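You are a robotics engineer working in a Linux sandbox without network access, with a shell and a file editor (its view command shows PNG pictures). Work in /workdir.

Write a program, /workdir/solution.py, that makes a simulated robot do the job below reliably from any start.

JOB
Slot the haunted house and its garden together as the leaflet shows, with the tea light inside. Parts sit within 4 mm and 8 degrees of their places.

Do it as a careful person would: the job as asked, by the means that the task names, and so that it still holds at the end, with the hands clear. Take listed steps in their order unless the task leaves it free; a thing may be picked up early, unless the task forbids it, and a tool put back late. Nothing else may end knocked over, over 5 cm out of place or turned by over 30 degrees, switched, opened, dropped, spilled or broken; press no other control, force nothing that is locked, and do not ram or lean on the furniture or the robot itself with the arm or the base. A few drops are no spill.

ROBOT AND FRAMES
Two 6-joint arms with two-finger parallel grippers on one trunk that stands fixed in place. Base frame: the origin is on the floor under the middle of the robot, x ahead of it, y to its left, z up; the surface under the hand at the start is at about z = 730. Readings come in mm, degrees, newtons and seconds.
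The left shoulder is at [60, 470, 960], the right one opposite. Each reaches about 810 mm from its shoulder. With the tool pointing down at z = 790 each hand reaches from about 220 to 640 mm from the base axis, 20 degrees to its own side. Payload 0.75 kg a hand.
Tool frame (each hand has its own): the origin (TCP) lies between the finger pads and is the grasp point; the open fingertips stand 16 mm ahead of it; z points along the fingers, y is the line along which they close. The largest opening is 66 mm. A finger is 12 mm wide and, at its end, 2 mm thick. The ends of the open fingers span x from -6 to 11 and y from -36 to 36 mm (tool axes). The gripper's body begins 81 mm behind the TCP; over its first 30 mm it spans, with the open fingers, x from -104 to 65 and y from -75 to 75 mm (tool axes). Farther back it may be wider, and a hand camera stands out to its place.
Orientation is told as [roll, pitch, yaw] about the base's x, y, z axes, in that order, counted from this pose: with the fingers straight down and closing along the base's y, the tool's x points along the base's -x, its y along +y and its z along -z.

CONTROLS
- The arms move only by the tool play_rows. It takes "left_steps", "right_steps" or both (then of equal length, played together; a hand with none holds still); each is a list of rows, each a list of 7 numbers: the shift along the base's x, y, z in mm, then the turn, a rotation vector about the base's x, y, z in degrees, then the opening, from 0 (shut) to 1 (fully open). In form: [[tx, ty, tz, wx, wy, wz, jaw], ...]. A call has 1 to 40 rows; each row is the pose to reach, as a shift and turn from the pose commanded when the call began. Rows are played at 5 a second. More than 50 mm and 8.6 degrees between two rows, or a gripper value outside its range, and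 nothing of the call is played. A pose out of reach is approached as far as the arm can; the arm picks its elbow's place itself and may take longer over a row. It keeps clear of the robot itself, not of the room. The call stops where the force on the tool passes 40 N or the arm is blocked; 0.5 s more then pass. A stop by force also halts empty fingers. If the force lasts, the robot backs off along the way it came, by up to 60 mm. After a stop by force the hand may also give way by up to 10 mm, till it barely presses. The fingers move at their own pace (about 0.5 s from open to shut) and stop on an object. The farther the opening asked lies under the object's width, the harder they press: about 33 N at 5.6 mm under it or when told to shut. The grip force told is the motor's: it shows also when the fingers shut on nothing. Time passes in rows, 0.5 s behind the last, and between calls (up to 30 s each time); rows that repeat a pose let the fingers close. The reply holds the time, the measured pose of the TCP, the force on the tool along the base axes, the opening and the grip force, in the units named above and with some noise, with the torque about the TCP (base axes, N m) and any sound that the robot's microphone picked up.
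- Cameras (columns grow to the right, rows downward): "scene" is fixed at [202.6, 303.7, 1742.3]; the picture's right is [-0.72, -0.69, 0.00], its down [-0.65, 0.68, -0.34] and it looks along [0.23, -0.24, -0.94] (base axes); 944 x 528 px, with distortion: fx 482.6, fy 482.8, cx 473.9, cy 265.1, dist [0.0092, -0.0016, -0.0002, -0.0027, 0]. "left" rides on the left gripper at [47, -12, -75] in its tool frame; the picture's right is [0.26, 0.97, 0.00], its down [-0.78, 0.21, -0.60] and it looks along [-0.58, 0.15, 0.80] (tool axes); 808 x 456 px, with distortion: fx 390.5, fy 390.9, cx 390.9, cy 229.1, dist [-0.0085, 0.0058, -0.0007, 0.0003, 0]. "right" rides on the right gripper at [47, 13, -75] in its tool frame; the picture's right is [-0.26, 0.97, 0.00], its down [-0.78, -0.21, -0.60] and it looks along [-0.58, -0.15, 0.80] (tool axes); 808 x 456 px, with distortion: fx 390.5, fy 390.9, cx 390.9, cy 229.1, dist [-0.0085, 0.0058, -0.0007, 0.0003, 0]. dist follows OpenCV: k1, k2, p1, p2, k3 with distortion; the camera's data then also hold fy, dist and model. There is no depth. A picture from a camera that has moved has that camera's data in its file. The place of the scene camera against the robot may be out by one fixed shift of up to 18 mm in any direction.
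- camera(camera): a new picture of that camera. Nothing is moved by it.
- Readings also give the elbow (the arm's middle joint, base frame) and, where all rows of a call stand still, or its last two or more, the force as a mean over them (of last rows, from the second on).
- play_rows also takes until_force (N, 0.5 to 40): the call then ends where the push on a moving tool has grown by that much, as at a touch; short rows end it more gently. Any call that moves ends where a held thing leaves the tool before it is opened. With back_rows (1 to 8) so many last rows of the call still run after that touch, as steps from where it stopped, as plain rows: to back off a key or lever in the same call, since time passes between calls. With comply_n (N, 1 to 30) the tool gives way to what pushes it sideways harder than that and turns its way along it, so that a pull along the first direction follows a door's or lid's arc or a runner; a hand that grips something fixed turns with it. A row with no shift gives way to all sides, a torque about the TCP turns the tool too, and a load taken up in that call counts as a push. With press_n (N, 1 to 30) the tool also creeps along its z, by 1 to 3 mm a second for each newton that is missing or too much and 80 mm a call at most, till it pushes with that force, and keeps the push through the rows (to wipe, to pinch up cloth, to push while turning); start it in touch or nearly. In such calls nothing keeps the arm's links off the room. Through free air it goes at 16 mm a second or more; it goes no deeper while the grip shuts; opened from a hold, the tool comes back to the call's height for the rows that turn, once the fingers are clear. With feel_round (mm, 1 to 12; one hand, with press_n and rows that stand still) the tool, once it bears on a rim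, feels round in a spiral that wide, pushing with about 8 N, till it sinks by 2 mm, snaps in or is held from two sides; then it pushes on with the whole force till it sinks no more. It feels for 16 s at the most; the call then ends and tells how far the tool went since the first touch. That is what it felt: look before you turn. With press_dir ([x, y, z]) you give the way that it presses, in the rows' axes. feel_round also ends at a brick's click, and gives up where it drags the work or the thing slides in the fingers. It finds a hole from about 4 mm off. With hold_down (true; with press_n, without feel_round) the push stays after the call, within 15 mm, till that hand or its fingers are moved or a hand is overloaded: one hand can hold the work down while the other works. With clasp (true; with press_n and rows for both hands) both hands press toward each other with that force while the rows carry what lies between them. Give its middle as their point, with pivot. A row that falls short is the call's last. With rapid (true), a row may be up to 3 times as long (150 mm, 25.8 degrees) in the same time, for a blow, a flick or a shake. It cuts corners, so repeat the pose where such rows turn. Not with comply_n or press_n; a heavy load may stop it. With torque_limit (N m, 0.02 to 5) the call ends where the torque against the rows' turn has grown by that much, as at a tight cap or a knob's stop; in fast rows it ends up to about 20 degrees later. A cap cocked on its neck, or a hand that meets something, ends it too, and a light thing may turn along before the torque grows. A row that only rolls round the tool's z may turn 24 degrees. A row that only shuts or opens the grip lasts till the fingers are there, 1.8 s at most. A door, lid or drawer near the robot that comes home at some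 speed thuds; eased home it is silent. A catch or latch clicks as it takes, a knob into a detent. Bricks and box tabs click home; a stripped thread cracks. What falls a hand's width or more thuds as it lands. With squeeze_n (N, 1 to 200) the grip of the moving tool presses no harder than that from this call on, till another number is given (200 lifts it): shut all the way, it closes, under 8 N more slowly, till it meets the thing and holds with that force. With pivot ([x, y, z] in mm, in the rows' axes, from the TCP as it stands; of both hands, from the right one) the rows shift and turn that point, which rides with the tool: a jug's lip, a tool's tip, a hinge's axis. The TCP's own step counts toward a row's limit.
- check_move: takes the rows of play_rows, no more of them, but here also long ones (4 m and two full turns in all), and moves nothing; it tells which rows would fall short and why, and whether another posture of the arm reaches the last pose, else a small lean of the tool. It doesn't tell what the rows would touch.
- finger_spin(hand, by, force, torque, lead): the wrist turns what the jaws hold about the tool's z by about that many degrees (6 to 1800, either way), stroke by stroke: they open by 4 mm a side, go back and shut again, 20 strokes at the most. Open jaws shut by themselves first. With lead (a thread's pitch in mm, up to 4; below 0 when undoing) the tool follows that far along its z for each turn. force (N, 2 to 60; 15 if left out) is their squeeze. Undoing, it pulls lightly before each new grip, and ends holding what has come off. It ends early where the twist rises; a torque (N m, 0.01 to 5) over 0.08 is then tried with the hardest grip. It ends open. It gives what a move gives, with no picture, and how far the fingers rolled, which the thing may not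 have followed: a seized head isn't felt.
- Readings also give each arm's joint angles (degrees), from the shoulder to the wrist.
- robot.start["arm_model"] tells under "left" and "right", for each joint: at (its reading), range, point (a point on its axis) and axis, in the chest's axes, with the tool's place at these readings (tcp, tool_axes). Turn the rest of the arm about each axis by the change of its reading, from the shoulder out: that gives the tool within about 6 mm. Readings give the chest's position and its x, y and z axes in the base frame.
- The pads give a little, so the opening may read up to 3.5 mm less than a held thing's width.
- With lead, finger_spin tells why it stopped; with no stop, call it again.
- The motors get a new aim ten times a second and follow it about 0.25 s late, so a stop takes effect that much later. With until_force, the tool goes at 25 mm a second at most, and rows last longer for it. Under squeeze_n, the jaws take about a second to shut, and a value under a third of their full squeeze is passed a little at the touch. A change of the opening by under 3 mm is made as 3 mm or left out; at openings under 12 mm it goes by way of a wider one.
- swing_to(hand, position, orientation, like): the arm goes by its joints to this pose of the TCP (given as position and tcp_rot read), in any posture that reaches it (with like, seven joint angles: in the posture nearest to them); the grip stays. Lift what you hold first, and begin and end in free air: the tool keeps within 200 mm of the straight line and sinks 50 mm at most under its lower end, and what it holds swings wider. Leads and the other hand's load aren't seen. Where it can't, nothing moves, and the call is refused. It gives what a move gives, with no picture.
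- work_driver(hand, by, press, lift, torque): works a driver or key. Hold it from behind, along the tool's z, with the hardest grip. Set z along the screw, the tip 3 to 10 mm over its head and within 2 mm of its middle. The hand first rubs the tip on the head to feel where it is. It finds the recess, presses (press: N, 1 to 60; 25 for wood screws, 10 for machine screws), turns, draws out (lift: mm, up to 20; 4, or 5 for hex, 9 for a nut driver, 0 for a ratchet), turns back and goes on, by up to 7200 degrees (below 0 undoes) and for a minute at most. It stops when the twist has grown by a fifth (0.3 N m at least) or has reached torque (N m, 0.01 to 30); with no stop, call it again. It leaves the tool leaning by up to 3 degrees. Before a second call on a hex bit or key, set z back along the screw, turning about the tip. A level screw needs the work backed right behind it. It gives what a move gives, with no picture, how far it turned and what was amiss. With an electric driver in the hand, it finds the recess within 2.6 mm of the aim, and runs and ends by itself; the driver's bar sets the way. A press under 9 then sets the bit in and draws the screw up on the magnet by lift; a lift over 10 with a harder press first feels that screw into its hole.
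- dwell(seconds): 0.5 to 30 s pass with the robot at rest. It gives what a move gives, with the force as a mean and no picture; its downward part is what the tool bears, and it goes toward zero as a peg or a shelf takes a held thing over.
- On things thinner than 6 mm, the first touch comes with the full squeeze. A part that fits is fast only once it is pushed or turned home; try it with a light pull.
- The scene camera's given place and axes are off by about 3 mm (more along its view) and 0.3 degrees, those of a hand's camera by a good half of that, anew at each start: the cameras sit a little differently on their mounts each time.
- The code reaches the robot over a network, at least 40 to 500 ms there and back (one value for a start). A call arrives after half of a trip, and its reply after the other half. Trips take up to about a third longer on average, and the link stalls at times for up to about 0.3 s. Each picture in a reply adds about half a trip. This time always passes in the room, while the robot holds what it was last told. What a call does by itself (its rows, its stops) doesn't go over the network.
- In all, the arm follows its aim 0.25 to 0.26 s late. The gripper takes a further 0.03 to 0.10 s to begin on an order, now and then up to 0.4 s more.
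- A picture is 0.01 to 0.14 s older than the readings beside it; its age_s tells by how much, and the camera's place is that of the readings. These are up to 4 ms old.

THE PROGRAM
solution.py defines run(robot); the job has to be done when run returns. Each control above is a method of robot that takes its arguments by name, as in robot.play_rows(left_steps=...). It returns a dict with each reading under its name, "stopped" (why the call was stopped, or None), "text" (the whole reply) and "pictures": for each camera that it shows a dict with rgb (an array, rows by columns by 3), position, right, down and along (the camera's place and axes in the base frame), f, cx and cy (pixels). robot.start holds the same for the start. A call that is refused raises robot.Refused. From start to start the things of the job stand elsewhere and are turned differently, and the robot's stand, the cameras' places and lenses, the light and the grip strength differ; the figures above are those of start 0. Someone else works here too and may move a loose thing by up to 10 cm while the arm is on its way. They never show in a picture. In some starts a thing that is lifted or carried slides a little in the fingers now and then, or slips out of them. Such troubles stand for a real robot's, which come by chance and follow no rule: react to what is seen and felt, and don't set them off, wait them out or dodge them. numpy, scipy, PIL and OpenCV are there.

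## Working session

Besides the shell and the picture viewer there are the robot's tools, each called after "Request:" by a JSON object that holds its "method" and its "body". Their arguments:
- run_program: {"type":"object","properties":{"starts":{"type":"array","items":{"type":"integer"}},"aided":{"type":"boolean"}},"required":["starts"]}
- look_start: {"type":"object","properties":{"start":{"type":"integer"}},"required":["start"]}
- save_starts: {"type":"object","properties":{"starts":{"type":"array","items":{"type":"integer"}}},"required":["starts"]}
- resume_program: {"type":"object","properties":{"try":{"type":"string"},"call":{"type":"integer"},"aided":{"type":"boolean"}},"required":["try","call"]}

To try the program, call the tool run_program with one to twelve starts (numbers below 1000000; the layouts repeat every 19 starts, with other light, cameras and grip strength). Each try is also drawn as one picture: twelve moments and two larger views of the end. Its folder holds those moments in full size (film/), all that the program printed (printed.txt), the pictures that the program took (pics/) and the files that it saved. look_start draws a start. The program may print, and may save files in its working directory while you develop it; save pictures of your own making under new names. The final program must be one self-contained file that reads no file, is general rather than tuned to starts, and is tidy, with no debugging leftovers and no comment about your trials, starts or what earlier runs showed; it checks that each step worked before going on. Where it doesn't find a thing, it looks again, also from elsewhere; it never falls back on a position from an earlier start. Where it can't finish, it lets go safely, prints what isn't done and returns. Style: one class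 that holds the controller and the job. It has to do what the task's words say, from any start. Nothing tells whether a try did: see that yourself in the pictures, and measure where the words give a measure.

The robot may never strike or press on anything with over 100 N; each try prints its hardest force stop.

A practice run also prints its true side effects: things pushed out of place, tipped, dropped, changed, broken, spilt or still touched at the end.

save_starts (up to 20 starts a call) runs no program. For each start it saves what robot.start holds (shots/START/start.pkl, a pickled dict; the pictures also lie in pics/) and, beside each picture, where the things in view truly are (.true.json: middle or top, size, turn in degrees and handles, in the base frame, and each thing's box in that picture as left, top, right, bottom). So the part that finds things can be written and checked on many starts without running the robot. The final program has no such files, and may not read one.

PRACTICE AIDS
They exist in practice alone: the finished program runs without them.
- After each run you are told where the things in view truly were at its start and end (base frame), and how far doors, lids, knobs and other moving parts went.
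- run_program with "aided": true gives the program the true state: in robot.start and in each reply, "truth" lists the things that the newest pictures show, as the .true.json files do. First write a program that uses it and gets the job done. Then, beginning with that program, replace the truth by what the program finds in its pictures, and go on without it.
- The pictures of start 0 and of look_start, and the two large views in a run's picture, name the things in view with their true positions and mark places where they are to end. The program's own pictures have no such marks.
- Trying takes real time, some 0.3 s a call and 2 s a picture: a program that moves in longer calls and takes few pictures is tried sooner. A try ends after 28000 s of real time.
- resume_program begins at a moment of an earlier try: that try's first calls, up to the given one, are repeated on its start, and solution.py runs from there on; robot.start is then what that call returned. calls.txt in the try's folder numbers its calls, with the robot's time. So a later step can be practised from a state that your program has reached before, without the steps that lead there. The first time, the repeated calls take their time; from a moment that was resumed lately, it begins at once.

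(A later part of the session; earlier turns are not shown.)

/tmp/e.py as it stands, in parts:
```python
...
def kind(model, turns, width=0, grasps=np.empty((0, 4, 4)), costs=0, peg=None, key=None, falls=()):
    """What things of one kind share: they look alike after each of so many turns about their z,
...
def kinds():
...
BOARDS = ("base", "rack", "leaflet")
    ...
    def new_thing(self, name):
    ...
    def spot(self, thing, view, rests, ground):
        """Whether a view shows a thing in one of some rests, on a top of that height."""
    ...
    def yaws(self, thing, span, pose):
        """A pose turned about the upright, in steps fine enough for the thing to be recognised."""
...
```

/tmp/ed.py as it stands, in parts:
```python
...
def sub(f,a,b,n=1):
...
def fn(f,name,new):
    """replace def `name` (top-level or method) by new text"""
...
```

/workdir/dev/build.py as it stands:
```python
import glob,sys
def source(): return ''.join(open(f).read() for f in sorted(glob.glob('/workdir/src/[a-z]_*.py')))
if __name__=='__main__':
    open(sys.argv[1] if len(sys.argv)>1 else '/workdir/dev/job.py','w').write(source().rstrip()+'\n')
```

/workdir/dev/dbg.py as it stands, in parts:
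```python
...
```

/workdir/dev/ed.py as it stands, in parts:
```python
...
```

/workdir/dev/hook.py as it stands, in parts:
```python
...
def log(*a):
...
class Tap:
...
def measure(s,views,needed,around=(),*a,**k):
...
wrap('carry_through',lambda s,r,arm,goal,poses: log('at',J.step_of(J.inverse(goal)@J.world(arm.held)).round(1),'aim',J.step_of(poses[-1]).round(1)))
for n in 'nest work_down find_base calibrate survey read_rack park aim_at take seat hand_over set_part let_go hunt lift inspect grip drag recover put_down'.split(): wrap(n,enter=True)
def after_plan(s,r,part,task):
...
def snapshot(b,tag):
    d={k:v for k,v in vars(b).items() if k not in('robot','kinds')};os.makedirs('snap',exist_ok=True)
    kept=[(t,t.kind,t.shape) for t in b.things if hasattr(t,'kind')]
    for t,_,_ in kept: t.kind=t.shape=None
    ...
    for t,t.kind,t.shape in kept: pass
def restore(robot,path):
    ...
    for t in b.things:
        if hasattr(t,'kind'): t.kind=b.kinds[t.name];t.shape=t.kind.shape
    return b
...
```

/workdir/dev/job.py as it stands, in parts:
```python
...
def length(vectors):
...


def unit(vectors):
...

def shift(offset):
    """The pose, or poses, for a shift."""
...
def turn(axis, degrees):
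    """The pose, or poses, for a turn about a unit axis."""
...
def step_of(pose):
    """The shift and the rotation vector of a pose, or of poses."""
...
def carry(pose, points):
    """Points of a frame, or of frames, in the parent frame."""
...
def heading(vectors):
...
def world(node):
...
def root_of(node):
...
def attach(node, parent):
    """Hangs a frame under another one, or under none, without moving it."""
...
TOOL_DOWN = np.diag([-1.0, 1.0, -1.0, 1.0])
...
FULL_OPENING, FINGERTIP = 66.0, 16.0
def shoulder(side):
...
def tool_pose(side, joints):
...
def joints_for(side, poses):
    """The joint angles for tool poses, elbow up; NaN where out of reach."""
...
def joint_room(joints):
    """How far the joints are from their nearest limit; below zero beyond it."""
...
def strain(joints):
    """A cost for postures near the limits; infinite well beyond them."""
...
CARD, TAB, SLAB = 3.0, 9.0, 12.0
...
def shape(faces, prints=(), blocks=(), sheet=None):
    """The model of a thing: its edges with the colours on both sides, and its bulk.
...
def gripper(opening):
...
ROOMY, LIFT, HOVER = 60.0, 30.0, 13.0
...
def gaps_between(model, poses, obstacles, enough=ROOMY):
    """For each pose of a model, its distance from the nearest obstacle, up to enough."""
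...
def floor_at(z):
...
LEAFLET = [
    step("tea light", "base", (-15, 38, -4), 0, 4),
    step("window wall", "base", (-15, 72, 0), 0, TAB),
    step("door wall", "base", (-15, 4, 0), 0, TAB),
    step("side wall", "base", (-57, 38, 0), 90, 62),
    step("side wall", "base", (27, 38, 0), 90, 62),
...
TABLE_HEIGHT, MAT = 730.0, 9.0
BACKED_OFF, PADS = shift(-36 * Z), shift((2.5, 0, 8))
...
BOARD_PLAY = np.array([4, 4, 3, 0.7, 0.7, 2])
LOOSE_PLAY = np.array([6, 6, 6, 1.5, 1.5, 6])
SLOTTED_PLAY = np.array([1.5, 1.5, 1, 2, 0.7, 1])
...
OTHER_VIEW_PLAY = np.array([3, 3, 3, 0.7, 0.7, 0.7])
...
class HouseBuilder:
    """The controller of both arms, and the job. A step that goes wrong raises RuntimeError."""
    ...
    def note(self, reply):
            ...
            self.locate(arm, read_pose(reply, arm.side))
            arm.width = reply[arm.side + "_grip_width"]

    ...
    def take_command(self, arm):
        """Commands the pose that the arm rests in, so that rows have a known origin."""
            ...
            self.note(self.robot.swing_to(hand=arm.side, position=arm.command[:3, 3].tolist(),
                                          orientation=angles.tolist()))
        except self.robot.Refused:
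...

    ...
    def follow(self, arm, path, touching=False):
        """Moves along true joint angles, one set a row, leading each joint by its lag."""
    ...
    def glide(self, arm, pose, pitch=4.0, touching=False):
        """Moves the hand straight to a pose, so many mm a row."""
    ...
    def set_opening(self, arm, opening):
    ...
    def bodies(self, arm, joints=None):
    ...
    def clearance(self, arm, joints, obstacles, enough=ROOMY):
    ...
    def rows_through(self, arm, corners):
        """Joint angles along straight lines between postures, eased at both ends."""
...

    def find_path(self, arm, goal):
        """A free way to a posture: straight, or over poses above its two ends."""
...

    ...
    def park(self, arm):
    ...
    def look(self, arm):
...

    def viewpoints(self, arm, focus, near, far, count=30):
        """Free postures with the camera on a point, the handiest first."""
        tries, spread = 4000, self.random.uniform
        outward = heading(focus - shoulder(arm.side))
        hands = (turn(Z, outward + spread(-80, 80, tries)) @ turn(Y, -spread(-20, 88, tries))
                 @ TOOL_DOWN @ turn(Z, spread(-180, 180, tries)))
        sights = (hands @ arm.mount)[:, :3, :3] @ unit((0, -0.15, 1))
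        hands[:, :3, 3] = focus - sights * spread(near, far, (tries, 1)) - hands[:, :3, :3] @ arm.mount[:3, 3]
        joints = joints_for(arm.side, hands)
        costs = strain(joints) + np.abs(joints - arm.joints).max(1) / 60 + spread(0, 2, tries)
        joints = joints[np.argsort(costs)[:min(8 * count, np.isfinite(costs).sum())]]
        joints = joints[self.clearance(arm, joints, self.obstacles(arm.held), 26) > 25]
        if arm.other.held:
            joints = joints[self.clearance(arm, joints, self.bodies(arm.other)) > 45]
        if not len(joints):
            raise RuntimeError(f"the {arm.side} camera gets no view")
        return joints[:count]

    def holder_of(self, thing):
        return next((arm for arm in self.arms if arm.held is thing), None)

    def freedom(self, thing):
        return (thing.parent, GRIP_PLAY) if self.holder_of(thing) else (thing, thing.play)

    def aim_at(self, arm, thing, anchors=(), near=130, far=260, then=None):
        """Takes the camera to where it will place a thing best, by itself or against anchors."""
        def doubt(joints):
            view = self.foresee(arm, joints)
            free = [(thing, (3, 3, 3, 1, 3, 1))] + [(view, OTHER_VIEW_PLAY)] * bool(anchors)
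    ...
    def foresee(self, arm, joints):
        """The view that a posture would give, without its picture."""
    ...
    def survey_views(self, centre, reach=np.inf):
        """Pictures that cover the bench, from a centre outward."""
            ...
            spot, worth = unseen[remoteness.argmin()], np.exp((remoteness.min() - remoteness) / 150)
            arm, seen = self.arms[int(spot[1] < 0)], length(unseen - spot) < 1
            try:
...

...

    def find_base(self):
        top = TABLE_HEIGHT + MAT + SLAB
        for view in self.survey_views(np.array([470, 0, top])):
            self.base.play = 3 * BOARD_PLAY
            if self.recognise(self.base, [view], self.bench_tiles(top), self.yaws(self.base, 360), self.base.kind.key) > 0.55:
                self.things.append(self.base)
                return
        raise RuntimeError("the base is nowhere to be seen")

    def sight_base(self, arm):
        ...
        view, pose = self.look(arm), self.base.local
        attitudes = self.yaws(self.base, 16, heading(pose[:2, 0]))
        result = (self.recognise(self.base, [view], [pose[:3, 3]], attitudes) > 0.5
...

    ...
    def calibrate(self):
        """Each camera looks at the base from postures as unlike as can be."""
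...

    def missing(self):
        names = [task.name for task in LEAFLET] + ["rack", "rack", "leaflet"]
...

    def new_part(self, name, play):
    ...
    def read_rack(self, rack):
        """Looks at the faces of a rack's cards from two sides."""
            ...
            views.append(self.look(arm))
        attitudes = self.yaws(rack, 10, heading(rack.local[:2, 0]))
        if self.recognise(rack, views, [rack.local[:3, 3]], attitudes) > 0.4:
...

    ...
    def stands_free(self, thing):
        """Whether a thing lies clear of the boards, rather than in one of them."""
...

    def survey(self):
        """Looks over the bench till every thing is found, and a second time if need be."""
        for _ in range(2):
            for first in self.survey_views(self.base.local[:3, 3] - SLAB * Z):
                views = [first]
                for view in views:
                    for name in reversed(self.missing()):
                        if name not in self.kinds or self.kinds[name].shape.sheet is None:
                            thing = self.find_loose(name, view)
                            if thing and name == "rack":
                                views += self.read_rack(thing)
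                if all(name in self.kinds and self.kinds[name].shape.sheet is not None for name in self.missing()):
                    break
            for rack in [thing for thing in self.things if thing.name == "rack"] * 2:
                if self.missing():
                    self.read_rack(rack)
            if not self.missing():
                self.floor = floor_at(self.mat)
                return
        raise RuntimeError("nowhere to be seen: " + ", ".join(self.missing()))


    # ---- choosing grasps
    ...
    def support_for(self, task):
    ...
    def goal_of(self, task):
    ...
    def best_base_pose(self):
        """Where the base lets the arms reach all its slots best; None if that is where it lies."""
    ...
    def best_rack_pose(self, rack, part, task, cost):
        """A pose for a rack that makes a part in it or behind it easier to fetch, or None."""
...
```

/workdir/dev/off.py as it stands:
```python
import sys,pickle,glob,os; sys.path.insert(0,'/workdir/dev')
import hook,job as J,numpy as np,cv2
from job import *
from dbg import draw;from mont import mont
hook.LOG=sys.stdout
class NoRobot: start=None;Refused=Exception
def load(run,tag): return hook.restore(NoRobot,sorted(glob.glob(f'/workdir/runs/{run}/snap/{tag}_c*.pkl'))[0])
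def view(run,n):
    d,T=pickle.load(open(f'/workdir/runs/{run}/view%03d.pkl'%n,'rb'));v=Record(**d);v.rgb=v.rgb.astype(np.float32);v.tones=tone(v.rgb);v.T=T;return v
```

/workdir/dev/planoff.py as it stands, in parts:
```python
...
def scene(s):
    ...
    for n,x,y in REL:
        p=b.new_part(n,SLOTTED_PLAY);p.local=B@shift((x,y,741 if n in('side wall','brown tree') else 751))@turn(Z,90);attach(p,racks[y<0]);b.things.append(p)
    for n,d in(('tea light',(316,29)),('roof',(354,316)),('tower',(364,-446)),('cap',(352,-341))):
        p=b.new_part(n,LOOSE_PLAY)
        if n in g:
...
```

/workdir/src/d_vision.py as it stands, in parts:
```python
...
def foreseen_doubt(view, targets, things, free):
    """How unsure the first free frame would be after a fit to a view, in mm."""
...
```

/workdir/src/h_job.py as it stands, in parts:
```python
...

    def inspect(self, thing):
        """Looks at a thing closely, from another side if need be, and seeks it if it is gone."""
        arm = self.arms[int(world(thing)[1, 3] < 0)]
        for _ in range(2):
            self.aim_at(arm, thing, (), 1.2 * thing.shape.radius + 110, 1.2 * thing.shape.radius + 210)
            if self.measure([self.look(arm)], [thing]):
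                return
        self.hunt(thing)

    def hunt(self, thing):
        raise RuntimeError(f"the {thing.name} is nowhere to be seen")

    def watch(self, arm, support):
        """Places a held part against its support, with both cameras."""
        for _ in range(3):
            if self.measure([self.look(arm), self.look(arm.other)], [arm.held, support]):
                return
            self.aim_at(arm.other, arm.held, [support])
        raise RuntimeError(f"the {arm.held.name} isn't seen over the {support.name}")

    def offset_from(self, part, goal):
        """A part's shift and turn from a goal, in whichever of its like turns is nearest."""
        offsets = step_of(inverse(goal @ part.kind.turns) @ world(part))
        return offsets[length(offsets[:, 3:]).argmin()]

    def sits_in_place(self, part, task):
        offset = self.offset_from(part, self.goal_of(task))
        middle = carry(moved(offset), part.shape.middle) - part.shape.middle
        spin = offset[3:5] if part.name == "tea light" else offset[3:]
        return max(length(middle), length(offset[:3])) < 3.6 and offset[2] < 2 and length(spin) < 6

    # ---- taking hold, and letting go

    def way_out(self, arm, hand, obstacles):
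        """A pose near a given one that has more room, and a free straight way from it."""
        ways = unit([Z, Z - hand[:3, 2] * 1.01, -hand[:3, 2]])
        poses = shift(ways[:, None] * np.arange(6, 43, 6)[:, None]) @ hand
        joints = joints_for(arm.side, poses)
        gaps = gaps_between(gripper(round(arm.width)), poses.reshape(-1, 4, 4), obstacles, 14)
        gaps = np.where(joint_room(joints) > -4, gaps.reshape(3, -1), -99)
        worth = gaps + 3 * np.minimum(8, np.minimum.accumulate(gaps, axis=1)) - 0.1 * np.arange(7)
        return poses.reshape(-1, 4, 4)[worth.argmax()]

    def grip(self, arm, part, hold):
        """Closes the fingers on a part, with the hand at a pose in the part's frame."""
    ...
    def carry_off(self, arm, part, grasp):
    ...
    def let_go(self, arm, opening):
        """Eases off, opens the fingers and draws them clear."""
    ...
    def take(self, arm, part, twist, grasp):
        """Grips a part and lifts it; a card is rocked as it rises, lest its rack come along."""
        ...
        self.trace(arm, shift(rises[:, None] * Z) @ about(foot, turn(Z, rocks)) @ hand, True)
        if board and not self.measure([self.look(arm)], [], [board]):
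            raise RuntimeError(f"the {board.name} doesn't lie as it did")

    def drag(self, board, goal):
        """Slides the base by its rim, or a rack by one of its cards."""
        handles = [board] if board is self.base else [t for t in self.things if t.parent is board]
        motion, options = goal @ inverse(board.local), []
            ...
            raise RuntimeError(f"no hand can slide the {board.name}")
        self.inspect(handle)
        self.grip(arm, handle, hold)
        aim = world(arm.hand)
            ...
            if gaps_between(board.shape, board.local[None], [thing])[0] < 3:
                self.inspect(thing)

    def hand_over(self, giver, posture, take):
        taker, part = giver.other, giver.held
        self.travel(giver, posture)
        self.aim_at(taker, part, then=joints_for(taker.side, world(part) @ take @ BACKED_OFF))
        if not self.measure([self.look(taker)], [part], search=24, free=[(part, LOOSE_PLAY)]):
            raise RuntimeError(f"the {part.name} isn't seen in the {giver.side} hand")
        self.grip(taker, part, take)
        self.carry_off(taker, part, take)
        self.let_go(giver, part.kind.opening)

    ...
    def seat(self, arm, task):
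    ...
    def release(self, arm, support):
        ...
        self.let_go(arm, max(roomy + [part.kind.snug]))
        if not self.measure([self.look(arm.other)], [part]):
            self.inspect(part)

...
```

```bash
cd /workdir/dev && sed -i '/pose = shift(-pose\[:3, 3\] \* (1, 1, 0)) @ pose if span < 20 else pose/d' /tmp/e.py && cat >> /tmp/e.py <<'E'
fn(F,'find_base','''
    def find_base(self):
        ground, self.base.play = TABLE_HEIGHT + MAT, 3 * BOARD_PLAY
        if not any(self.spot(self.base, view, self.base.kind.rests, ground)
                   for view in self.survey_views(np.array([470, 0, ground]))):
            raise RuntimeError("the base is nowhere to be seen")
        self.things.append(self.base)
''')
sub(F,'self.yaws(self.base, 16, heading(pose[:2, 0]))','self.yaws(self.base, 16, turn(Z, heading(pose[:2, 0])))')
sub(F,'self.yaws(rack, 10, heading(rack.local[:2, 0]))','self.yaws(rack, 10, turn(Z, heading(rack.local[:2, 0])))')
fn(F,'survey','''
    def survey(self):
        """Looks over the bench till every thing is found, and a second time if need be."""
        for again in (False, True):
            for first in self.survey_views(self.base.local[:3, 3] - SLAB * Z):
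                views = [first]
                for view in views:
                    for thing in map(self.new_thing, reversed(self.missing())):
                        rests = thing.kind.rests + thing.kind.falls * again
                        if self.spot(thing, view, rests, self.mat - 3) and self.stands_free(thing):
                            self.things.append(thing)
                            views += self.read_rack(thing) if thing.name == "rack" else []
                if not any(self.kinds[name].rests or again for name in self.missing()):
                    break
            for rack in self.racks() * 2:
                if self.missing():
                    self.read_rack(rack)
            if not self.missing():
                self.floor = floor_at(self.mat)
                return
        raise RuntimeError("nowhere to be seen: " + ", ".join(self.missing()))
''')
sub(F,'''    def missing(self):''','''    def racks(self):
        return [thing for thing in self.things if thing.name == "rack"]

    def missing(self):''')
fn(F,'settle','')
# ---- travel and views
fn(F,'find_path','''
    def slowed(self, arm, path, gaps):
        """The same path, with shorter rows where it passes close to things."""
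        steps = length(np.diff(tool_pose(arm.side, path)[:, :3, 3], axis=0))
        counts = np.ceil(steps / (6 + 1.2 * np.clip(np.minimum(gaps[:-1], gaps[1:]), 0, None)))
        return np.vstack([path[0], *(np.linspace(a, b, int(count) + 1)[1:]
                                     for a, b, count in zip(path, path[1:], counts))])

    def find_path(self, arm, goal):
        """A free way to a posture: straight, or over poses above its two ends. None if none."""
        obstacles = self.obstacles(arm.held) + self.bodies(arm.other)
        ends = np.array([arm.joints, goal])
        hands, gaps = tool_pose(arm.side, ends), self.clearance(arm, ends, obstacles, 25)
        inward = unit((shoulder(arm.side) - hands[:, :3, 3]) * (1, 1, 0))
        best, best_slack, spread = None, -np.inf, self.random.uniform
        for attempt in range(60 if gaps[1] > 0 else 0):
            rises = spread(0, 220, (2, 1)) if attempt > 4 else 40 * attempt
            offsets = rises * (Z + inward * spread(0, 0.2 + attempt / 25, (2, 1)))
            offsets += self.random.normal(0, attempt, (2, 3))
            vias = joints_for(arm.side, shift(offsets) @ hands)
            path = self.rows_through(arm, [arm.joints, *vias[joint_room(vias) > -4], goal])
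            away = length(tool_pose(arm.side, path)[:, None, :3, 3] - hands[:, :3, 3])
            found = self.clearance(arm, path, obstacles, 25)
            slack = (found - np.minimum(25, (gaps + 0.3 * away).min(1))).min()
            least = np.minimum(6, (gaps - 1.5 + 0.1 * away).min(1))
            if slack > best_slack and (found > least).all():
                best, best_slack = self.slowed(arm, path, found), slack
            if best_slack > -2 - attempt / 4:
                break
        return best
''')
fn(F,'travel','''
    def travel(self, arm, *goals):
        """Goes to the first of some postures that it has a free way to. An idle other arm steps
        aside where it must."""
        idle = not arm.other.held
        for goal in filter(lambda joints: joint_room(joints) > -4, goals):
            crowded = idle and self.clearance(arm, goal[None], self.bodies(arm.other))[0] < 45
            path = None if crowded else self.find_path(arm, goal)
            if path is None and idle:
                self.park(arm.other)
                path, idle = self.find_path(arm, goal), False
            if path is not None:
                return self.follow(arm, path)
        raise RuntimeError(f"the {arm.side} arm finds no free way")
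''')
fn(F,'viewpoints','''
    def viewpoints(self, arm, focus, near, far, count=30):
        """Free postures with the camera on a point, the handiest first."""
        tries, spread, found = 4000, self.random.uniform, []
        outward = heading(focus - shoulder(arm.side))
        hands = (turn(Z, outward + spread(-80, 80, tries)) @ turn(Y, -spread(-20, 88, tries))
                 @ TOOL_DOWN @ turn(Z, spread(-180, 180, tries)))
        sights = (hands @ arm.mount)[:, :3, :3] @ unit((0, -0.15, 1))
        eyes = focus - sights * spread(near, far, (tries, 1))
        hands[:, :3, 3] = eyes - hands[:, :3, :3] @ arm.mount[:3, 3]
        joints = joints_for(arm.side, hands)
        costs = strain(joints) + np.abs(joints - arm.joints).max(1) / 60 + spread(0, 2, tries)
        for some in np.array_split(joints[np.argsort(costs)[:np.isfinite(costs).sum()]], 12):
            some = some[self.clearance(arm, some, self.obstacles(arm.held), 26) > 25]
            if arm.other.held:
                some = some[self.clearance(arm, some, self.bodies(arm.other), 41) > 40]
            found += list(some)
            if len(found) >= count:
                break
        if not found:
            raise RuntimeError(f"the {arm.side} camera gets no view")
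        return np.array(found[:count])

    def idle_arm(self, point):
        """The empty hand that is nearest to a point."""
        arm = self.arms[int(point[1] < 0)]
        return arm.other if arm.held else arm
''')
fn(F,'aim_at','''
    def aim_at(self, arm, thing, anchors=(), then=None):
        """Takes the camera to where it will place a thing best, by itself or against anchors."""
        def doubt(joints):
            view = self.foresee(arm, joints)
            free = [(thing, (3, 3, 3, 1, 3, 1))] + [(view, OTHER_VIEW_PLAY)] * bool(anchors)
            detour = sum(np.abs(joints - end).max() for end in (arm.joints, then) if end is not None)
            return foreseen_doubt(view, [thing, *anchors], self.things, free) + detour / 1200

        self.set_opening(arm, FULL_OPENING)
        focus = carry(world(thing), thing.shape.middle * (0.4 if anchors else 1))
        near = 110 + thing.shape.radius
        choices = self.viewpoints(arm, focus, near, near + (150 if arm.other.held else 100), 40)
        self.travel(arm, *sorted(choices, key=doubt)[:4])
''')
sub(F,'''            arm, seen = self.arms[int(spot[1] < 0)], length(unseen - spot) < 1''','''            arm, seen = self.idle_arm(spot), length(unseen - spot) < 1''')
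sub(F,'''            arm.width = reply[arm.side + "_grip_width"]''','''            arm.width, arm.angles = reply[arm.side + "_grip_width"], reply[arm.side + "_joint angles"]''')
sub(F,'''orientation=angles.tolist()))''','''orientation=angles.tolist(), like=list(arm.angles)))''')
H='h_job.py'
fn(H,'inspect','''
    def inspect(self, thing):
        """Whether a thing is about where it is thought to be; looks from another side if need be."""
        arm = self.idle_arm(world(thing)[:3, 3])
        anchors = [thing.parent] if self.is_set(thing) else []
        for _ in range(2):
            self.aim_at(arm, thing, anchors)
            if self.measure([self.look(arm)], [thing], search=24):
                return True
        return False

    def is_set(self, thing):
        return thing.parent is not None and root_of(thing) is self.base

    def seek(self, thing, reach):
        """Looks for a thing that stands by itself, from where it was outward."""
        was, rests = thing.local, thing.kind.rests
        centre = np.r_[carry(was, thing.shape.middle)[:2], self.mat]
        searches = [(rests, self.mat - 3)]
        if thing.name not in BOARDS:
            falls = thing.kind.falls
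            searches += [(falls, self.mat - 3), (rests + falls, self.mat + SLAB)]
        self.things.remove(thing)
        try:
            for view in self.survey_views(centre, reach):
                if any(self.spot(thing, view, *search) for search in searches):
                    return True
            thing.local = was
            return False
        finally:
            self.things.append(thing)
''')
fn(H,'hunt','''
    def keep_track(self, thing):
        """Makes sure where a thing is. It may have been moved with its board, or by itself."""
        if self.inspect(thing):
            return
        board = root_of(thing)
        if board is not thing and (self.inspect(board) or self.seek(board, 160)):
            if self.inspect(thing):
                return
        attach(thing, None)
        thing.play = BOARD_PLAY if thing.name in BOARDS else LOOSE_PLAY
        if not (self.seek(thing, np.inf) and self.inspect(thing)):
            raise RuntimeError(f"the {thing.name} is nowhere to be seen")
''')
fn(H,'watch','''
    def watch(self, arm, support):
        """Places a held part against its support, with both cameras."""
        for _ in range(3):
            if self.measure([self.look(arm), self.look(arm.other)], [arm.held, support]):
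                return
            self.aim_at(arm.other, arm.held, [support])
        raise RuntimeError(f"the {arm.held.name} isn't seen over the {support.name}")

    def find_in_hand(self, arm, then=None):
        """Sees with the other camera how a part lies in the fingers."""
        for _ in range(2):
            self.aim_at(arm.other, arm.held, then=then)
            if self.measure([self.look(arm.other)], [arm.held], (), 30, [(arm.held, LOOSE_PLAY)]):
                return
        raise RuntimeError(f"the {arm.held.name} isn't seen in the {arm.side} hand")
''')
fn(H,'way_out','''
    def way_out(self, arm, hand, obstacles):
        """A pose near a given one that has more room, and a free straight way from it."""
        ways, lengths = unit([Z, Z - hand[:3, 2] * 1.01, -hand[:3, 2]]), np.arange(6, 80, 6)
        poses = (shift(ways[:, None] * lengths[:, None]) @ hand).reshape(-1, 4, 4)
        gaps = gaps_between(gripper(round(arm.width)), poses, obstacles, 14)
        gaps = np.where(joint_room(joints_for(arm.side, poses)) > -4, gaps, -99).reshape(3, -1)
        worth = gaps + 3 * np.minimum(8, np.minimum.accumulate(gaps, axis=1)) - lengths / 15
        return poses[worth.argmax()]
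''')
sub(H,'''        if board and not self.measure([self.look(arm)], [], [board]):
            raise RuntimeError(f"the {board.name} doesn't lie as it did")''','''        if board and not (self.measure([self.look(arm)], [], [board]) or self.inspect(board)):
            self.glide(arm, hand, 2, True)
            self.let_go(arm, part.kind.opening)
            attach(part, board)
            raise RuntimeError(f"the {board.name} came along with the {part.name}")''')
sub(H,'''        self.inspect(handle)
        self.grip(arm, handle, hold)''','''        self.grip(arm, handle, hold)''')
sub(H,'''        handles = [board] if''','''        self.keep_track(board)
        handles = [board] if''')
sub(H,'''                self.inspect(thing)

    def hand_over''','''                self.keep_track(thing)

    def hand_over''')
sub(H,'''        for _ in range(3):
            start, rest''','''        for _ in range(2):
            start, rest''')
fn(H,'hand_over','''
    def hand_over(self, giver, posture, take):
        taker, part = giver.other, giver.held
        self.travel(giver, posture)
        self.find_in_hand(giver, joints_for(taker.side, world(part) @ take @ BACKED_OFF))
        self.grip(taker, part, take)
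        self.carry_off(taker, part, take)
        self.let_go(giver, part.kind.opening)
''')
sub(H,'''        if not self.measure([self.look(arm.other)], [part]):
            self.inspect(part)''','''        if not self.measure([self.look(arm.other)], [part]):
            self.keep_track(part)''')
fn(H,'advance','''
    def make_room(self, part, task, cost):
        """Slides a rack if that makes a part in it or behind it much easier to fetch."""
        holds = self.holds(part, world(part), part.kind.grasps).values()
        rack = min(self.racks(), key=lambda rack: length((world(part) - rack.local)[:3, 3]))
        if (min(hold.costs.min() for hold in holds) > 4.5
                and any(thing.parent is rack for thing in self.things)):
            pose = self.best_rack_pose(rack, part, task, cost)
            if pose is not None:
                self.drag(rack, pose)
                return True
        return False

    def advance(self, part, task):
        """Does the next thing that brings a part nearer to its place."""
        plan, holder = self.plan(part, task), self.holder_of(part)
        if not holder and self.make_room(part, task, plan.cost):
            return
        if not np.isfinite(plan.cost):
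            raise RuntimeError(f"no grasp takes the {part.name} to its place")
        if not holder:
            self.take(plan.arm, part, plan.twist, plan.grasp)
        if plan.way == "handover":
            self.hand_over(plan.arm, plan.posture, plan.take)
        elif plan.way == "stopover":
            self.seat(plan.arm, plan.task)
            self.release(plan.arm, None)
        else:
            self.seat(plan.arm, task)
            self.release(plan.arm, self.support_for(task))

    def recover(self, task):
        """After a mishap: draws the hands clear, and sees what they still hold."""
        for arm in self.arms:
            part = arm.held
            if part and arm.width < max(0.8, part.kind.width - 6):
                attach(part, None)
                arm.held, part.play = None, LOOSE_PLAY
            if not arm.held:
                self.let_go(arm, max(arm.opening, min(FULL_OPENING, round(arm.width) + 16)))
        for arm in filter(lambda arm: arm.held, self.arms):
            low = carry(world(arm.held), arm.held.shape.cloud)[:, 2].min()
            rise = np.clip(self.goal_of(task)[2, 3] + task.depth + LIFT - low, 1, task.depth + LIFT)
            self.glide(arm, shift(rise * Z) @ world(arm.hand), 3, True)
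            self.take_command(arm)
            self.find_in_hand(arm)
            self.keep_track(self.support_for(task))
''')
fn(H,'set_part','''
    def persist(self, action, task):
        """Repeats an action till it tells that it is done, and recovers from mishaps on the way."""
        mishaps = []
        for _ in range(12):
            try:
                if len(mishaps) and mishaps[-1]:
                    self.recover(task)
                mishaps.append(None)
                if action():
                    return
            except (RuntimeError, self.robot.Refused) as mishap:
                mishaps.append(mishap)
                print(f"At the {task.name}: {mishap}.")
        raise RuntimeError(f"the {task.name} doesn't get to its place")

    def set_part(self, task):
        taken = [part for number, part in self.set_parts.items() if number != task.number]
        part = max((thing for thing in self.things
                    if thing.name == task.name and not any(thing is other for other in taken)),
                   key=lambda thing: abs(world(thing)[1, 3]))

        def is_home():
            return not self.holder_of(part) and self.sits_in_place(part, task)

        def go_on():
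            if not self.holder_of(part):
                self.keep_track(part)
            if not is_home():
                self.advance(part, task)
            return is_home()

        self.persist(go_on, task)
        attach(part, self.support_for(task))
        self.set_parts[task.number] = part

    def place_base(self):
        pose = self.best_base_pose()
        if pose is not None:
            self.drag(self.base, pose)
        return True

    def check_work(self):
        """Looks the set parts over from both sides, and strikes off those that have shifted."""
        views = []
        for arm in self.arms:
            self.aim_at(arm, self.base)
            views.append(self.look(arm))
            self.park(arm)
        for task in LEAFLET[1:]:
            part = self.set_parts[task.number]
            if not (self.measure(views, [part], search=0) and self.sits_in_place(part, task)
                    or self.inspect(part) and self.sits_in_place(part, task)):
                del self.set_parts[task.number]

    def build(self):
        for arm in self.arms:
            self.take_command(arm)
        self.find_base()
        self.calibrate()
        self.survey()
        self.assemble()

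    def assemble(self):
        for _ in range(3):
            for task in LEAFLET:
                if task.number not in self.set_parts:
                    if len(self.set_parts) == 1:
                        self.persist(self.place_base, task)
                    self.set_part(task)
            self.check_work()
            if len(self.set_parts) == len(LEAFLET):
                return
''')
E
python3 /tmp/e.py && python3 build.py && cat > drive.py <<'E'
import hook,job as J,time,json,traceback
def run(robot):
    C=json.load(open('/workdir/dev/conf.json'));hook.KEEP=C.get('keep',False);hook.MAXFAIL=C.get('maxfail',4)
    try:
        if C.get('resume'):
            b=hook.restore(robot,'/workdir/runs/'+C['resume'])
            for a in b.arms: a.angles=[0]*7
            if 'left_position' in robot.start: b.note(robot.start)
            b.assemble()
        else:
            b=J.HouseBuilder(hook.Tap(robot));b.build()
    except (RuntimeError,hook.Enough) as e: print('FAIL',e);hook.log(traceback.format_exc())
    hook.snapshot(b,'end')
    print(len(b.set_parts),'set',hook.STATE['clock'],'cpu',round(time.process_time()))
E
python3 - <<'E'
s=open('/workdir/dev/hook.py').read()
s=s.replace("'nest work_down find_base calibrate survey read_rack park aim_at take seat hand_over set_part let_go hunt lift inspect grip drag recover put_down'","'nest work_down find_base calibrate survey read_rack park aim_at take seat hand_over set_part let_go seek keep_track find_in_hand check_work inspect grip drag recover put_down'")
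s+='''
class Enough(Exception): pass
MAXFAIL=4
def before(name,act):
    f=getattr(J.HouseBuilder,name)
    def g(s,*a,**k): act(s,*a,**k);return f(s,*a,**k)
    setattr(J.HouseBuilder,name,g)
def b_set(s,task): STATE['fails']=0;snapshot(s,'t%02d'%task.number);log('TASK',task.number,task.name,'cpu %.0f'%time.process_time())
def b_rec(s,task):
    STATE['fails']=STATE.get('fails',0)+1;snapshot(s,'r%02d'%task.number)
    if STATE['fails']>=MAXFAIL: raise Enough('too many mishaps')
before('set_part',b_set);before('recover',b_rec);before('survey',lambda s:snapshot(s,'cal'));before('assemble',listing);before('check_work',lambda s:snapshot(s,'chk'))
'''
s=s.replace("if hasattr(t,'kind'): t.kind=b.kinds[t.name];t.shape=t.kind.shape","t.kind=b.kinds[t.name];t.shape=t.kind.shape")
s=s.replace("kept=[(t,t.kind,t.shape) for t in b.things if hasattr(t,'kind')]","kept=[(t,t.kind,t.shape) for t in b.things]")
open('/workdir/dev/hook.py','w').write(s)
s=open('/workdir/dev/planoff.py').read()
s=s.replace("b.new_part(n,SLOTTED_PLAY)","b.new_thing(n)").replace("b.new_part(n,LOOSE_PLAY)","b.new_thing(n)")
open('/workdir/dev/planoff.py','w').write(s)
E
cat > /tmp/a.py <<'E'
import sys; sys.path.insert(0,'/workdir/dev')
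from off import *
import time
np.set_printoptions(precision=1,suppress=True,linewidth=200)
b=load('019_start3','end'); arm=b.arms[1]
part=[t for t in b.things if t.name=='tower'][0]
p=b.plan(part,LEAFLET[7]); hold=p.twist@p.grasp
so=b.way_out(arm, world(part) @ hold, b.obstacles(None)); print(step_of(so),step_of(world(part)@hold))
t=time.time();P=b.find_path(arm,joints_for('right',so));print(len(P),time.time()-t,b.clearance(arm,P,b.obstacles(None)))
for n in range(16,32):
  try: v=view('019_start3',n)
  except: continue
  out=[]
  for name in ('rack','leaflet','tower','cap','roof','tea light'):
    th=b.new_thing(name);keep=b.things;b.things=[x for x in keep if x.name in('base',)]
    t=time.time();lg=hook.log;hook.log=lambda *a:None
    r=b.spot(th,v,th.kind.rests,b.mat-3);b.things=keep;hook.log=lg
    out.append('%s %.0fs %s'%(name,time.time()-t,world(th)[:3,3].round() if r else ''))
  print(n,out)
E
python3 /tmp/a.py; grep " T " ../runs/019_start3/trace.txt | grep -v "wall\|fence\|tree" | cut -c12-
```

```text
     0 c272  PLAN tower right handover 9.1 tcp [ 7.  0. 47.] lean 50
[ 358.1 -451.4  785.4 -129.4  -66.3  -60. ] [ 358.1 -451.4  773.4 -129.4  -66.3  -60. ]
 T base [488.2  45.2 750.    0.    0.  -89.8]
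 T leaflet [661.3  46.5 742.8  -0.6  -0.2  -0.2]
 T rack [ 556.4 -256.1  747.8   -0.     0.     0.3]
 T bat [ 554.4 -290.9  747.5   -0.1   -0.2   90.3]
 T ghost [ 553.6 -190.7  747.5    0.3    0.5   90.3]
 T gravestone [ 493.7 -171.   747.5    0.     0.1   90. ]
 T pumpkin [ 494.3 -316.3  747.8    0.4    0.3   90.4]
 T gravestone [ 494.4 -241.1  747.7   -0.3   -0.3   90.4]
 T tea light [319.   27.3 735.7  -0.   -0.1  -0.2]
 T rack [555.7 347.3 749.1   0.3   0.2   0.2]
 T roof [357.4 316.2 736.4  -0.2  -0.1 -77. ]
 T cap [ 350.7 -343.5  744.    -0.1   -0.2   32.9]
 T tower [ 363.8 -446.5  726.6    0.2    0.2   54.5]Traceback (most recent call last):
  File "/tmp/a.py", line 9, in <module>
    t=time.time();P=b.find_path(arm,joints_for('right',so));print(len(P),time.time()-t,b.clearance(arm,P,b.obstacles(None)))
                                                                  ~~~^^^
TypeError: object of type 'NoneType' has no len()
```

```bash
cd /workdir && cat > /tmp/a.py <<'E'
import sys; sys.path.insert(0,'/workdir/dev')
from off import *
import time
np.set_printoptions(precision=1,suppress=True,linewidth=200)
b=load('019_start3','end'); arm=b.arms[1]
part=[t for t in b.things if t.name=='tower'][0]
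p=b.plan(part,LEAFLET[7]); hold=p.twist@p.grasp;hand=world(part)@hold
ways, lengths = unit([Z, Z - hand[:3, 2] * 1.01, -hand[:3, 2]]), np.arange(6, 80, 6)
poses = (shift(ways[:, None] * lengths[:, None]) @ hand).reshape(-1, 4, 4)
print(hand[:3,:3]);
for o in b.obstacles(None):
  g=gaps_between(gripper(round(arm.width)), poses, [o], 14).reshape(3,-1)
  if g.min()<14: print(o.name);print(g)
print(joint_room(joints_for('right',poses)).reshape(3,-1))
E
python3 /tmp/a.py
```

```text
     0 c272  PLAN tower right handover 9.1 tcp [ 7.  0. 47.] lean 50
[[ 0.4  0.8  0.4]
 [ 0.5 -0.6  0.6]
 [ 0.8 -0.  -0.6]]
floor
[[ 6.3 12.3 14.  14.  14.  14.  14.  14.  14.  14.  14.  14.  14. ]
 [ 5.8 11.2 14.  14.  14.  14.  14.  14.  14.  14.  14.  14.  14. ]
 [ 4.2  8.  11.9 14.  14.  14.  14.  14.  14.  14.  14.  14.  14. ]]
stand
[[14.  14.  14.  14.  14.  14.  14.  14.  14.  14.  14.  14.  14. ]
 [14.  14.  14.  14.  14.  14.  14.  14.  14.  14.  14.  14.  14. ]
 [14.  14.  14.  14.  14.  14.  14.  14.  14.  14.  14.  11.3  8.7]]
tower
[[ 6.9  6.9  6.8  6.8  6.7  6.7  6.6  6.6  6.5  6.5  6.4  6.4  6.3]
 [ 7.   6.9  6.9  6.9  6.9  6.8  6.8  6.8  6.7  6.7  6.9  6.9  6.9]
 [ 7.   7.   7.   7.   7.   7.2  7.2  7.2 11.5 14.  14.  14.  14. ]]
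[[20.7 20.4 20.2 20.  19.9 19.7 19.6 19.6 19.5 19.5 19.5 19.6 19.7]
 [20.7 20.4 20.1 19.8 19.6 19.5 19.3 19.2 19.1 19.1 19.  19.  19.1]
 [20.7 20.4 20.1 19.9 19.7 19.6 19.5 19.4 19.3 19.3 19.3 19.3 19.4]]
```

```bash
cd /workdir/dev && cat > /tmp/e.py <<'E'
import sys; sys.path.insert(0,'/workdir/dev')
from ed import *
sub('h_job.py','worth = gaps + 3 * np.minimum(8, np.minimum.accumulate(gaps, axis=1)) - lengths / 15','worth = gaps + 5 * np.sqrt(np.clip(np.minimum.accumulate(gaps, axis=1) + 1, 0, 9)) - lengths / 20\n        worth += 3 * np.minimum(1, np.minimum.accumulate(gaps, axis=1))')
sub('f_job.py','''            offsets += self.random.normal(0, attempt, (2, 3))
''','''            offsets += self.random.normal(0, attempt, (2, 3)) - hands[:, :3, 2] * (attempt % 3) * 30
''')
E
python3 /tmp/e.py && python3 build.py && cat > /tmp/a.py <<'E'
import sys; sys.path.insert(0,'/workdir/dev')
from off import *
import time
np.set_printoptions(precision=1,suppress=True,linewidth=200)
b=load('019_start3','end'); arm=b.arms[1]
part=[t for t in b.things if t.name=='tower'][0]
p=b.plan(part,LEAFLET[7]); hold=p.twist@p.grasp
so=b.way_out(arm, world(part) @ hold, b.obstacles(None)); print(step_of(so),step_of(world(part)@hold))
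t=time.time();P=b.find_path(arm,joints_for('right',so));print(len(P),time.time()-t,b.clearance(arm,P,b.obstacles(None)))
for n in range(16,32):
  try: v=view('019_start3',n)
  except: continue
  out=[]
  for name in ('rack','leaflet','tower','cap','roof','tea light'):
    th=b.new_thing(name);keep=b.things;b.things=[x for x in keep if x.name in('base',)]
    t=time.time();lg=hook.log;hook.log=lambda *a:None
    r=b.spot(th,v,th.kind.rests,b.mat-3) and b.stands_free(th);b.things=keep;hook.log=lg
    out.append('%s %.0fs %s'%(name,time.time()-t,world(th)[:3,3].round() if r else ''))
  print(n,out)
E
python3 /tmp/a.py
```

```text
     0 c272  PLAN tower right handover 9.1 tcp [ 7.  0. 47.] lean 50
[ 331.7 -489.   811.9 -129.4  -66.3  -60. ] [ 358.1 -451.4  773.4 -129.4  -66.3  -60. ]
51 0.17486357688903809 [29.9 41.  60.  60.  60.  60.  60.  60.  60.  60.  60.  60.  60.  60.  60.  60.  60.  60.  60.  60.  60.  60.  60.  60.  60.  60.  60.  60.  60.  60.  60.  60.  60.  60.  60.  60.  60.  60.  60.
 60.  60.  60.  60.  42.8 31.3 25.2 20.8 18.7 16.9 16.3 16.1]
16 ['rack 2s [ 557. -255.  750.]', 'leaflet 1s ', 'tower 5s ', 'cap 0s ', 'roof 0s ', 'tea light 0s [319.  27. 736.]']
17 ['rack 2s [ 557. -256.  748.]', 'leaflet 1s ', 'tower 3s ', 'cap 0s ', 'roof 0s ', 'tea light 0s ']
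18 ['rack 4s [ 556. -256.  748.]', 'leaflet 1s ', 'tower 2s ', 'cap 0s ', 'roof 0s ', 'tea light 0s ']
19 ['rack 3s [ 558. -256.  748.]', 'leaflet 1s [668.  38. 735.]', 'tower 6s ', 'cap 0s ', 'roof 1s ', 'tea light 0s [319.  27. 735.]']
20 ['rack 1s [469. 348. 750.]', 'leaflet 0s ', 'tower 6s ', 'cap 0s ', 'roof 0s ', 'tea light 0s ']
21 ['rack 1s [531. 350. 753.]', 'leaflet 0s ', 'tower 7s ', 'cap 0s ', 'roof 0s ', 'tea light 0s ']
22 ['rack 3s [ 557. -258.  749.]', 'leaflet 0s ', 'tower 3s ', 'cap 0s ', 'roof 0s ', 'tea light 0s [319.  27. 736.]']
23 ['rack 3s [ 558. -256.  749.]', 'leaflet 0s ', 'tower 6s ', 'cap 0s ', 'roof 0s [357. 316. 736.]', 'tea light 0s [320.  26. 735.]']
24 ['rack 2s [ 557. -256.  747.]', 'leaflet 0s ', 'tower 3s ', 'cap 0s ', 'roof 0s ', 'tea light 0s ']
25 ['rack 2s [556. 346. 748.]', 'leaflet 1s [667.  43. 737.]', 'tower 7s ', 'cap 0s ', 'roof 0s [357. 317. 737.]', 'tea light 0s ']
26 ['rack 3s [ 558. -257.  750.]', 'leaflet 0s ', 'tower 7s ', 'cap 1s ', 'roof 1s ', 'tea light 1s [320.  27. 737.]']
27 ['rack 1s [535. 346. 749.]', 'leaflet 0s ', 'tower 5s ', 'cap 0s ', 'roof 0s ', 'tea light 0s ']
28 ['rack 2s [ 556. -255.  748.]', 'leaflet 0s ', 'tower 2s ', 'cap 0s [ 351. -343.  745.]', 'roof 0s ', 'tea light 0s ']
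29 ['rack 1s ', 'leaflet 1s ', 'tower 5s ', 'cap 0s ', 'roof 0s [358. 317. 737.]', 'tea light 0s ']
30 ['rack 1s [ 561. -259.  748.]', 'leaflet 1s ', 'tower 3s ', 'cap 0s ', 'roof 0s ', 'tea light 0s [321.  26. 737.]']
31 ['rack 1s ', 'leaflet 0s ', 'tower 3s ', 'cap 0s ', 'roof 0s ', 'tea light 0s ']
```

```bash
cd /workdir && echo '{"keep":false,"resume":"019_start3/snap/t07_c267.pkl"}' > dev/conf.json && cat solution.py
```

```text
import sys; sys.path.insert(0,'/workdir/dev')
import drive
def run(robot): drive.run(robot)
```

Request:
{"method": "resume_program", "body": {"try": "019_start3", "call": 267}}

```text
start 3: the program crashed; ended at 803 s after 50 calls; force stops 0; side effects: none; picture: runs/020_start3/film.png
truly, at the start (base frame, mm): garden base middle [485.0, 45.0, 745.0], turned -90.0 degrees; door wall middle [615.0, 280.0, 804.0], turned -90.0 degrees; window wall middle [615.0, 407.0, 804.0], turned -90.0 degrees; side wall middle [550.0, 280.0, 772.0], turned -90.0 degrees; side wall middle [550.0, 407.0, 772.0], turned -90.0 degrees; black tree middle [615.0, -190.0, 797.0], turned -90.0 degrees; brown tree middle [616.0, -305.0, 792.0], turned -90.0 degrees; card ghost middle [550.0, -190.0, 775.0], turned -90.0 degrees; card pumpkin middle [490.0, -315.0, 767.0], turned -90.0 degrees; gravestone middle [490.0, -170.0, 768.0], turned -90.0 degrees; gravestone middle [490.0, -240.0, 768.0], turned -90.0 degrees; fence middle [490.0, 280.0, 763.0], turned -90.0 degrees; fence middle [490.0, 407.0, 763.0], turned -90.0 degrees; card bat middle [550.0, -290.0, 763.0], turned -90.0 degrees; tea light middle [316.0, 29.0, 756.0], turned -157.0 degrees; roof middle [354.0, 316.0, 781.0], turned 103.0 degrees
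truly, at the end (base frame, mm): garden base middle [455.0, 66.0, 745.0], turned -87.0 degrees; door wall middle [458.0, 81.0, 804.0], turned -87.0 degrees; window wall middle [526.0, 85.0, 804.0], turned -87.0 degrees; side wall middle [495.0, 41.0, 782.0], turned 3.0 degrees; side wall middle [490.0, 125.0, 782.0], turned 3.0 degrees; black tree middle [616.0, -190.0, 797.0], turned -90.0 degrees; brown tree middle [616.0, -305.0, 792.0], turned -90.0 degrees; card ghost middle [551.0, -190.0, 775.0], turned -90.0 degrees; card pumpkin middle [491.0, -315.0, 767.0], turned -90.0 degrees; gravestone middle [491.0, -170.0, 768.0], turned -90.0 degrees; gravestone middle [491.0, -240.0, 768.0], turned -90.0 degrees; fence middle [490.0, 287.0, 763.0], turned -91.0 degrees; fence middle [492.0, 414.0, 763.0], turned -91.0 degrees; card bat middle [492.0, 83.0, 903.0], turned -87.0 degrees; roof middle [492.0, 83.0, 849.0], turned -87.0 degrees; tower middle [499.0, 184.0, 798.0], turned -87.0 degrees
At the tower: the left arm finds no free way.
Traceback (most recent call last):
  File "solution.py", line 3, in run
    def run(robot): drive.run(robot)
                    ~~~~~~~~~^^^^^^^
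  File "/workdir/dev/drive.py", line 9, in run
    b.assemble()
    ~~~~~~~~~~^^
  File "/workdir/dev/hook.py", line 93, in g
    def g(s,*a,**k): act(s,*a,**k);return f(s,*a,**k)
                                          ~^^^^^^^^^^
  File "/workdir/dev/job.py", line 2098, in assemble
    self.set_part(task)
    ~~~~~~~~~~~~~^^^^^^
  File "/workdir/dev/hook.py", line 93, in g
    def g(s,*a,**k): act(s,*a,**k);return f(s,*a,**k)
                                          ~^^^^^^^^^^
  File "/workdir/dev/hook.py", line 33, in g
    try: r=f(s,*a,**k)
           ~^^^^^^^^^^
  File "/workdir/dev/job.py", line 2061, in set_part
    self.persist(go_on, task)
    ~~~~~~~~~~~~^^^^^^^^^^^^^
  File "/workdir/dev/job.py", line 2038, in persist
    if action():
       ~~~~~~^^
  File "/workdir/dev/job.py", line 2058, in go_on
    self.advance(part, task)
    ~~~~~~~~~~~~^^^^^^^^^^^^
  File "/workdir/dev/job.py", line 1997, in advance
    plan, holder = self.plan(part, task), self.holder_of(part)
                   ~~~~~~~~~^^^^^^^^^^^^
  File "/workdir/dev/hook.py", line 33, in g
    try: r=f(s,*a,**k)
           ~^^^^^^^^^^
  File "/workdir/dev/job.py", line 1653, in plan
    option = method(arm, part, grasps, costs, aim)
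  File "/workdir/dev/job.py", line 1623, in plan_stopover
    for spot in self.free_spots(part):
                ~~~~~~~~~~~~~~~^^^^^^
  File "/workdir/dev/job.py", line 1612, in free_spots
    homes = np.array([thing.home[:2, 3] for thing in self.things if thing.name != "leaflet"])
                      ^^^^^^^^^^
AttributeError: 'types.SimpleNamespace' object has no attribute 'home'
```

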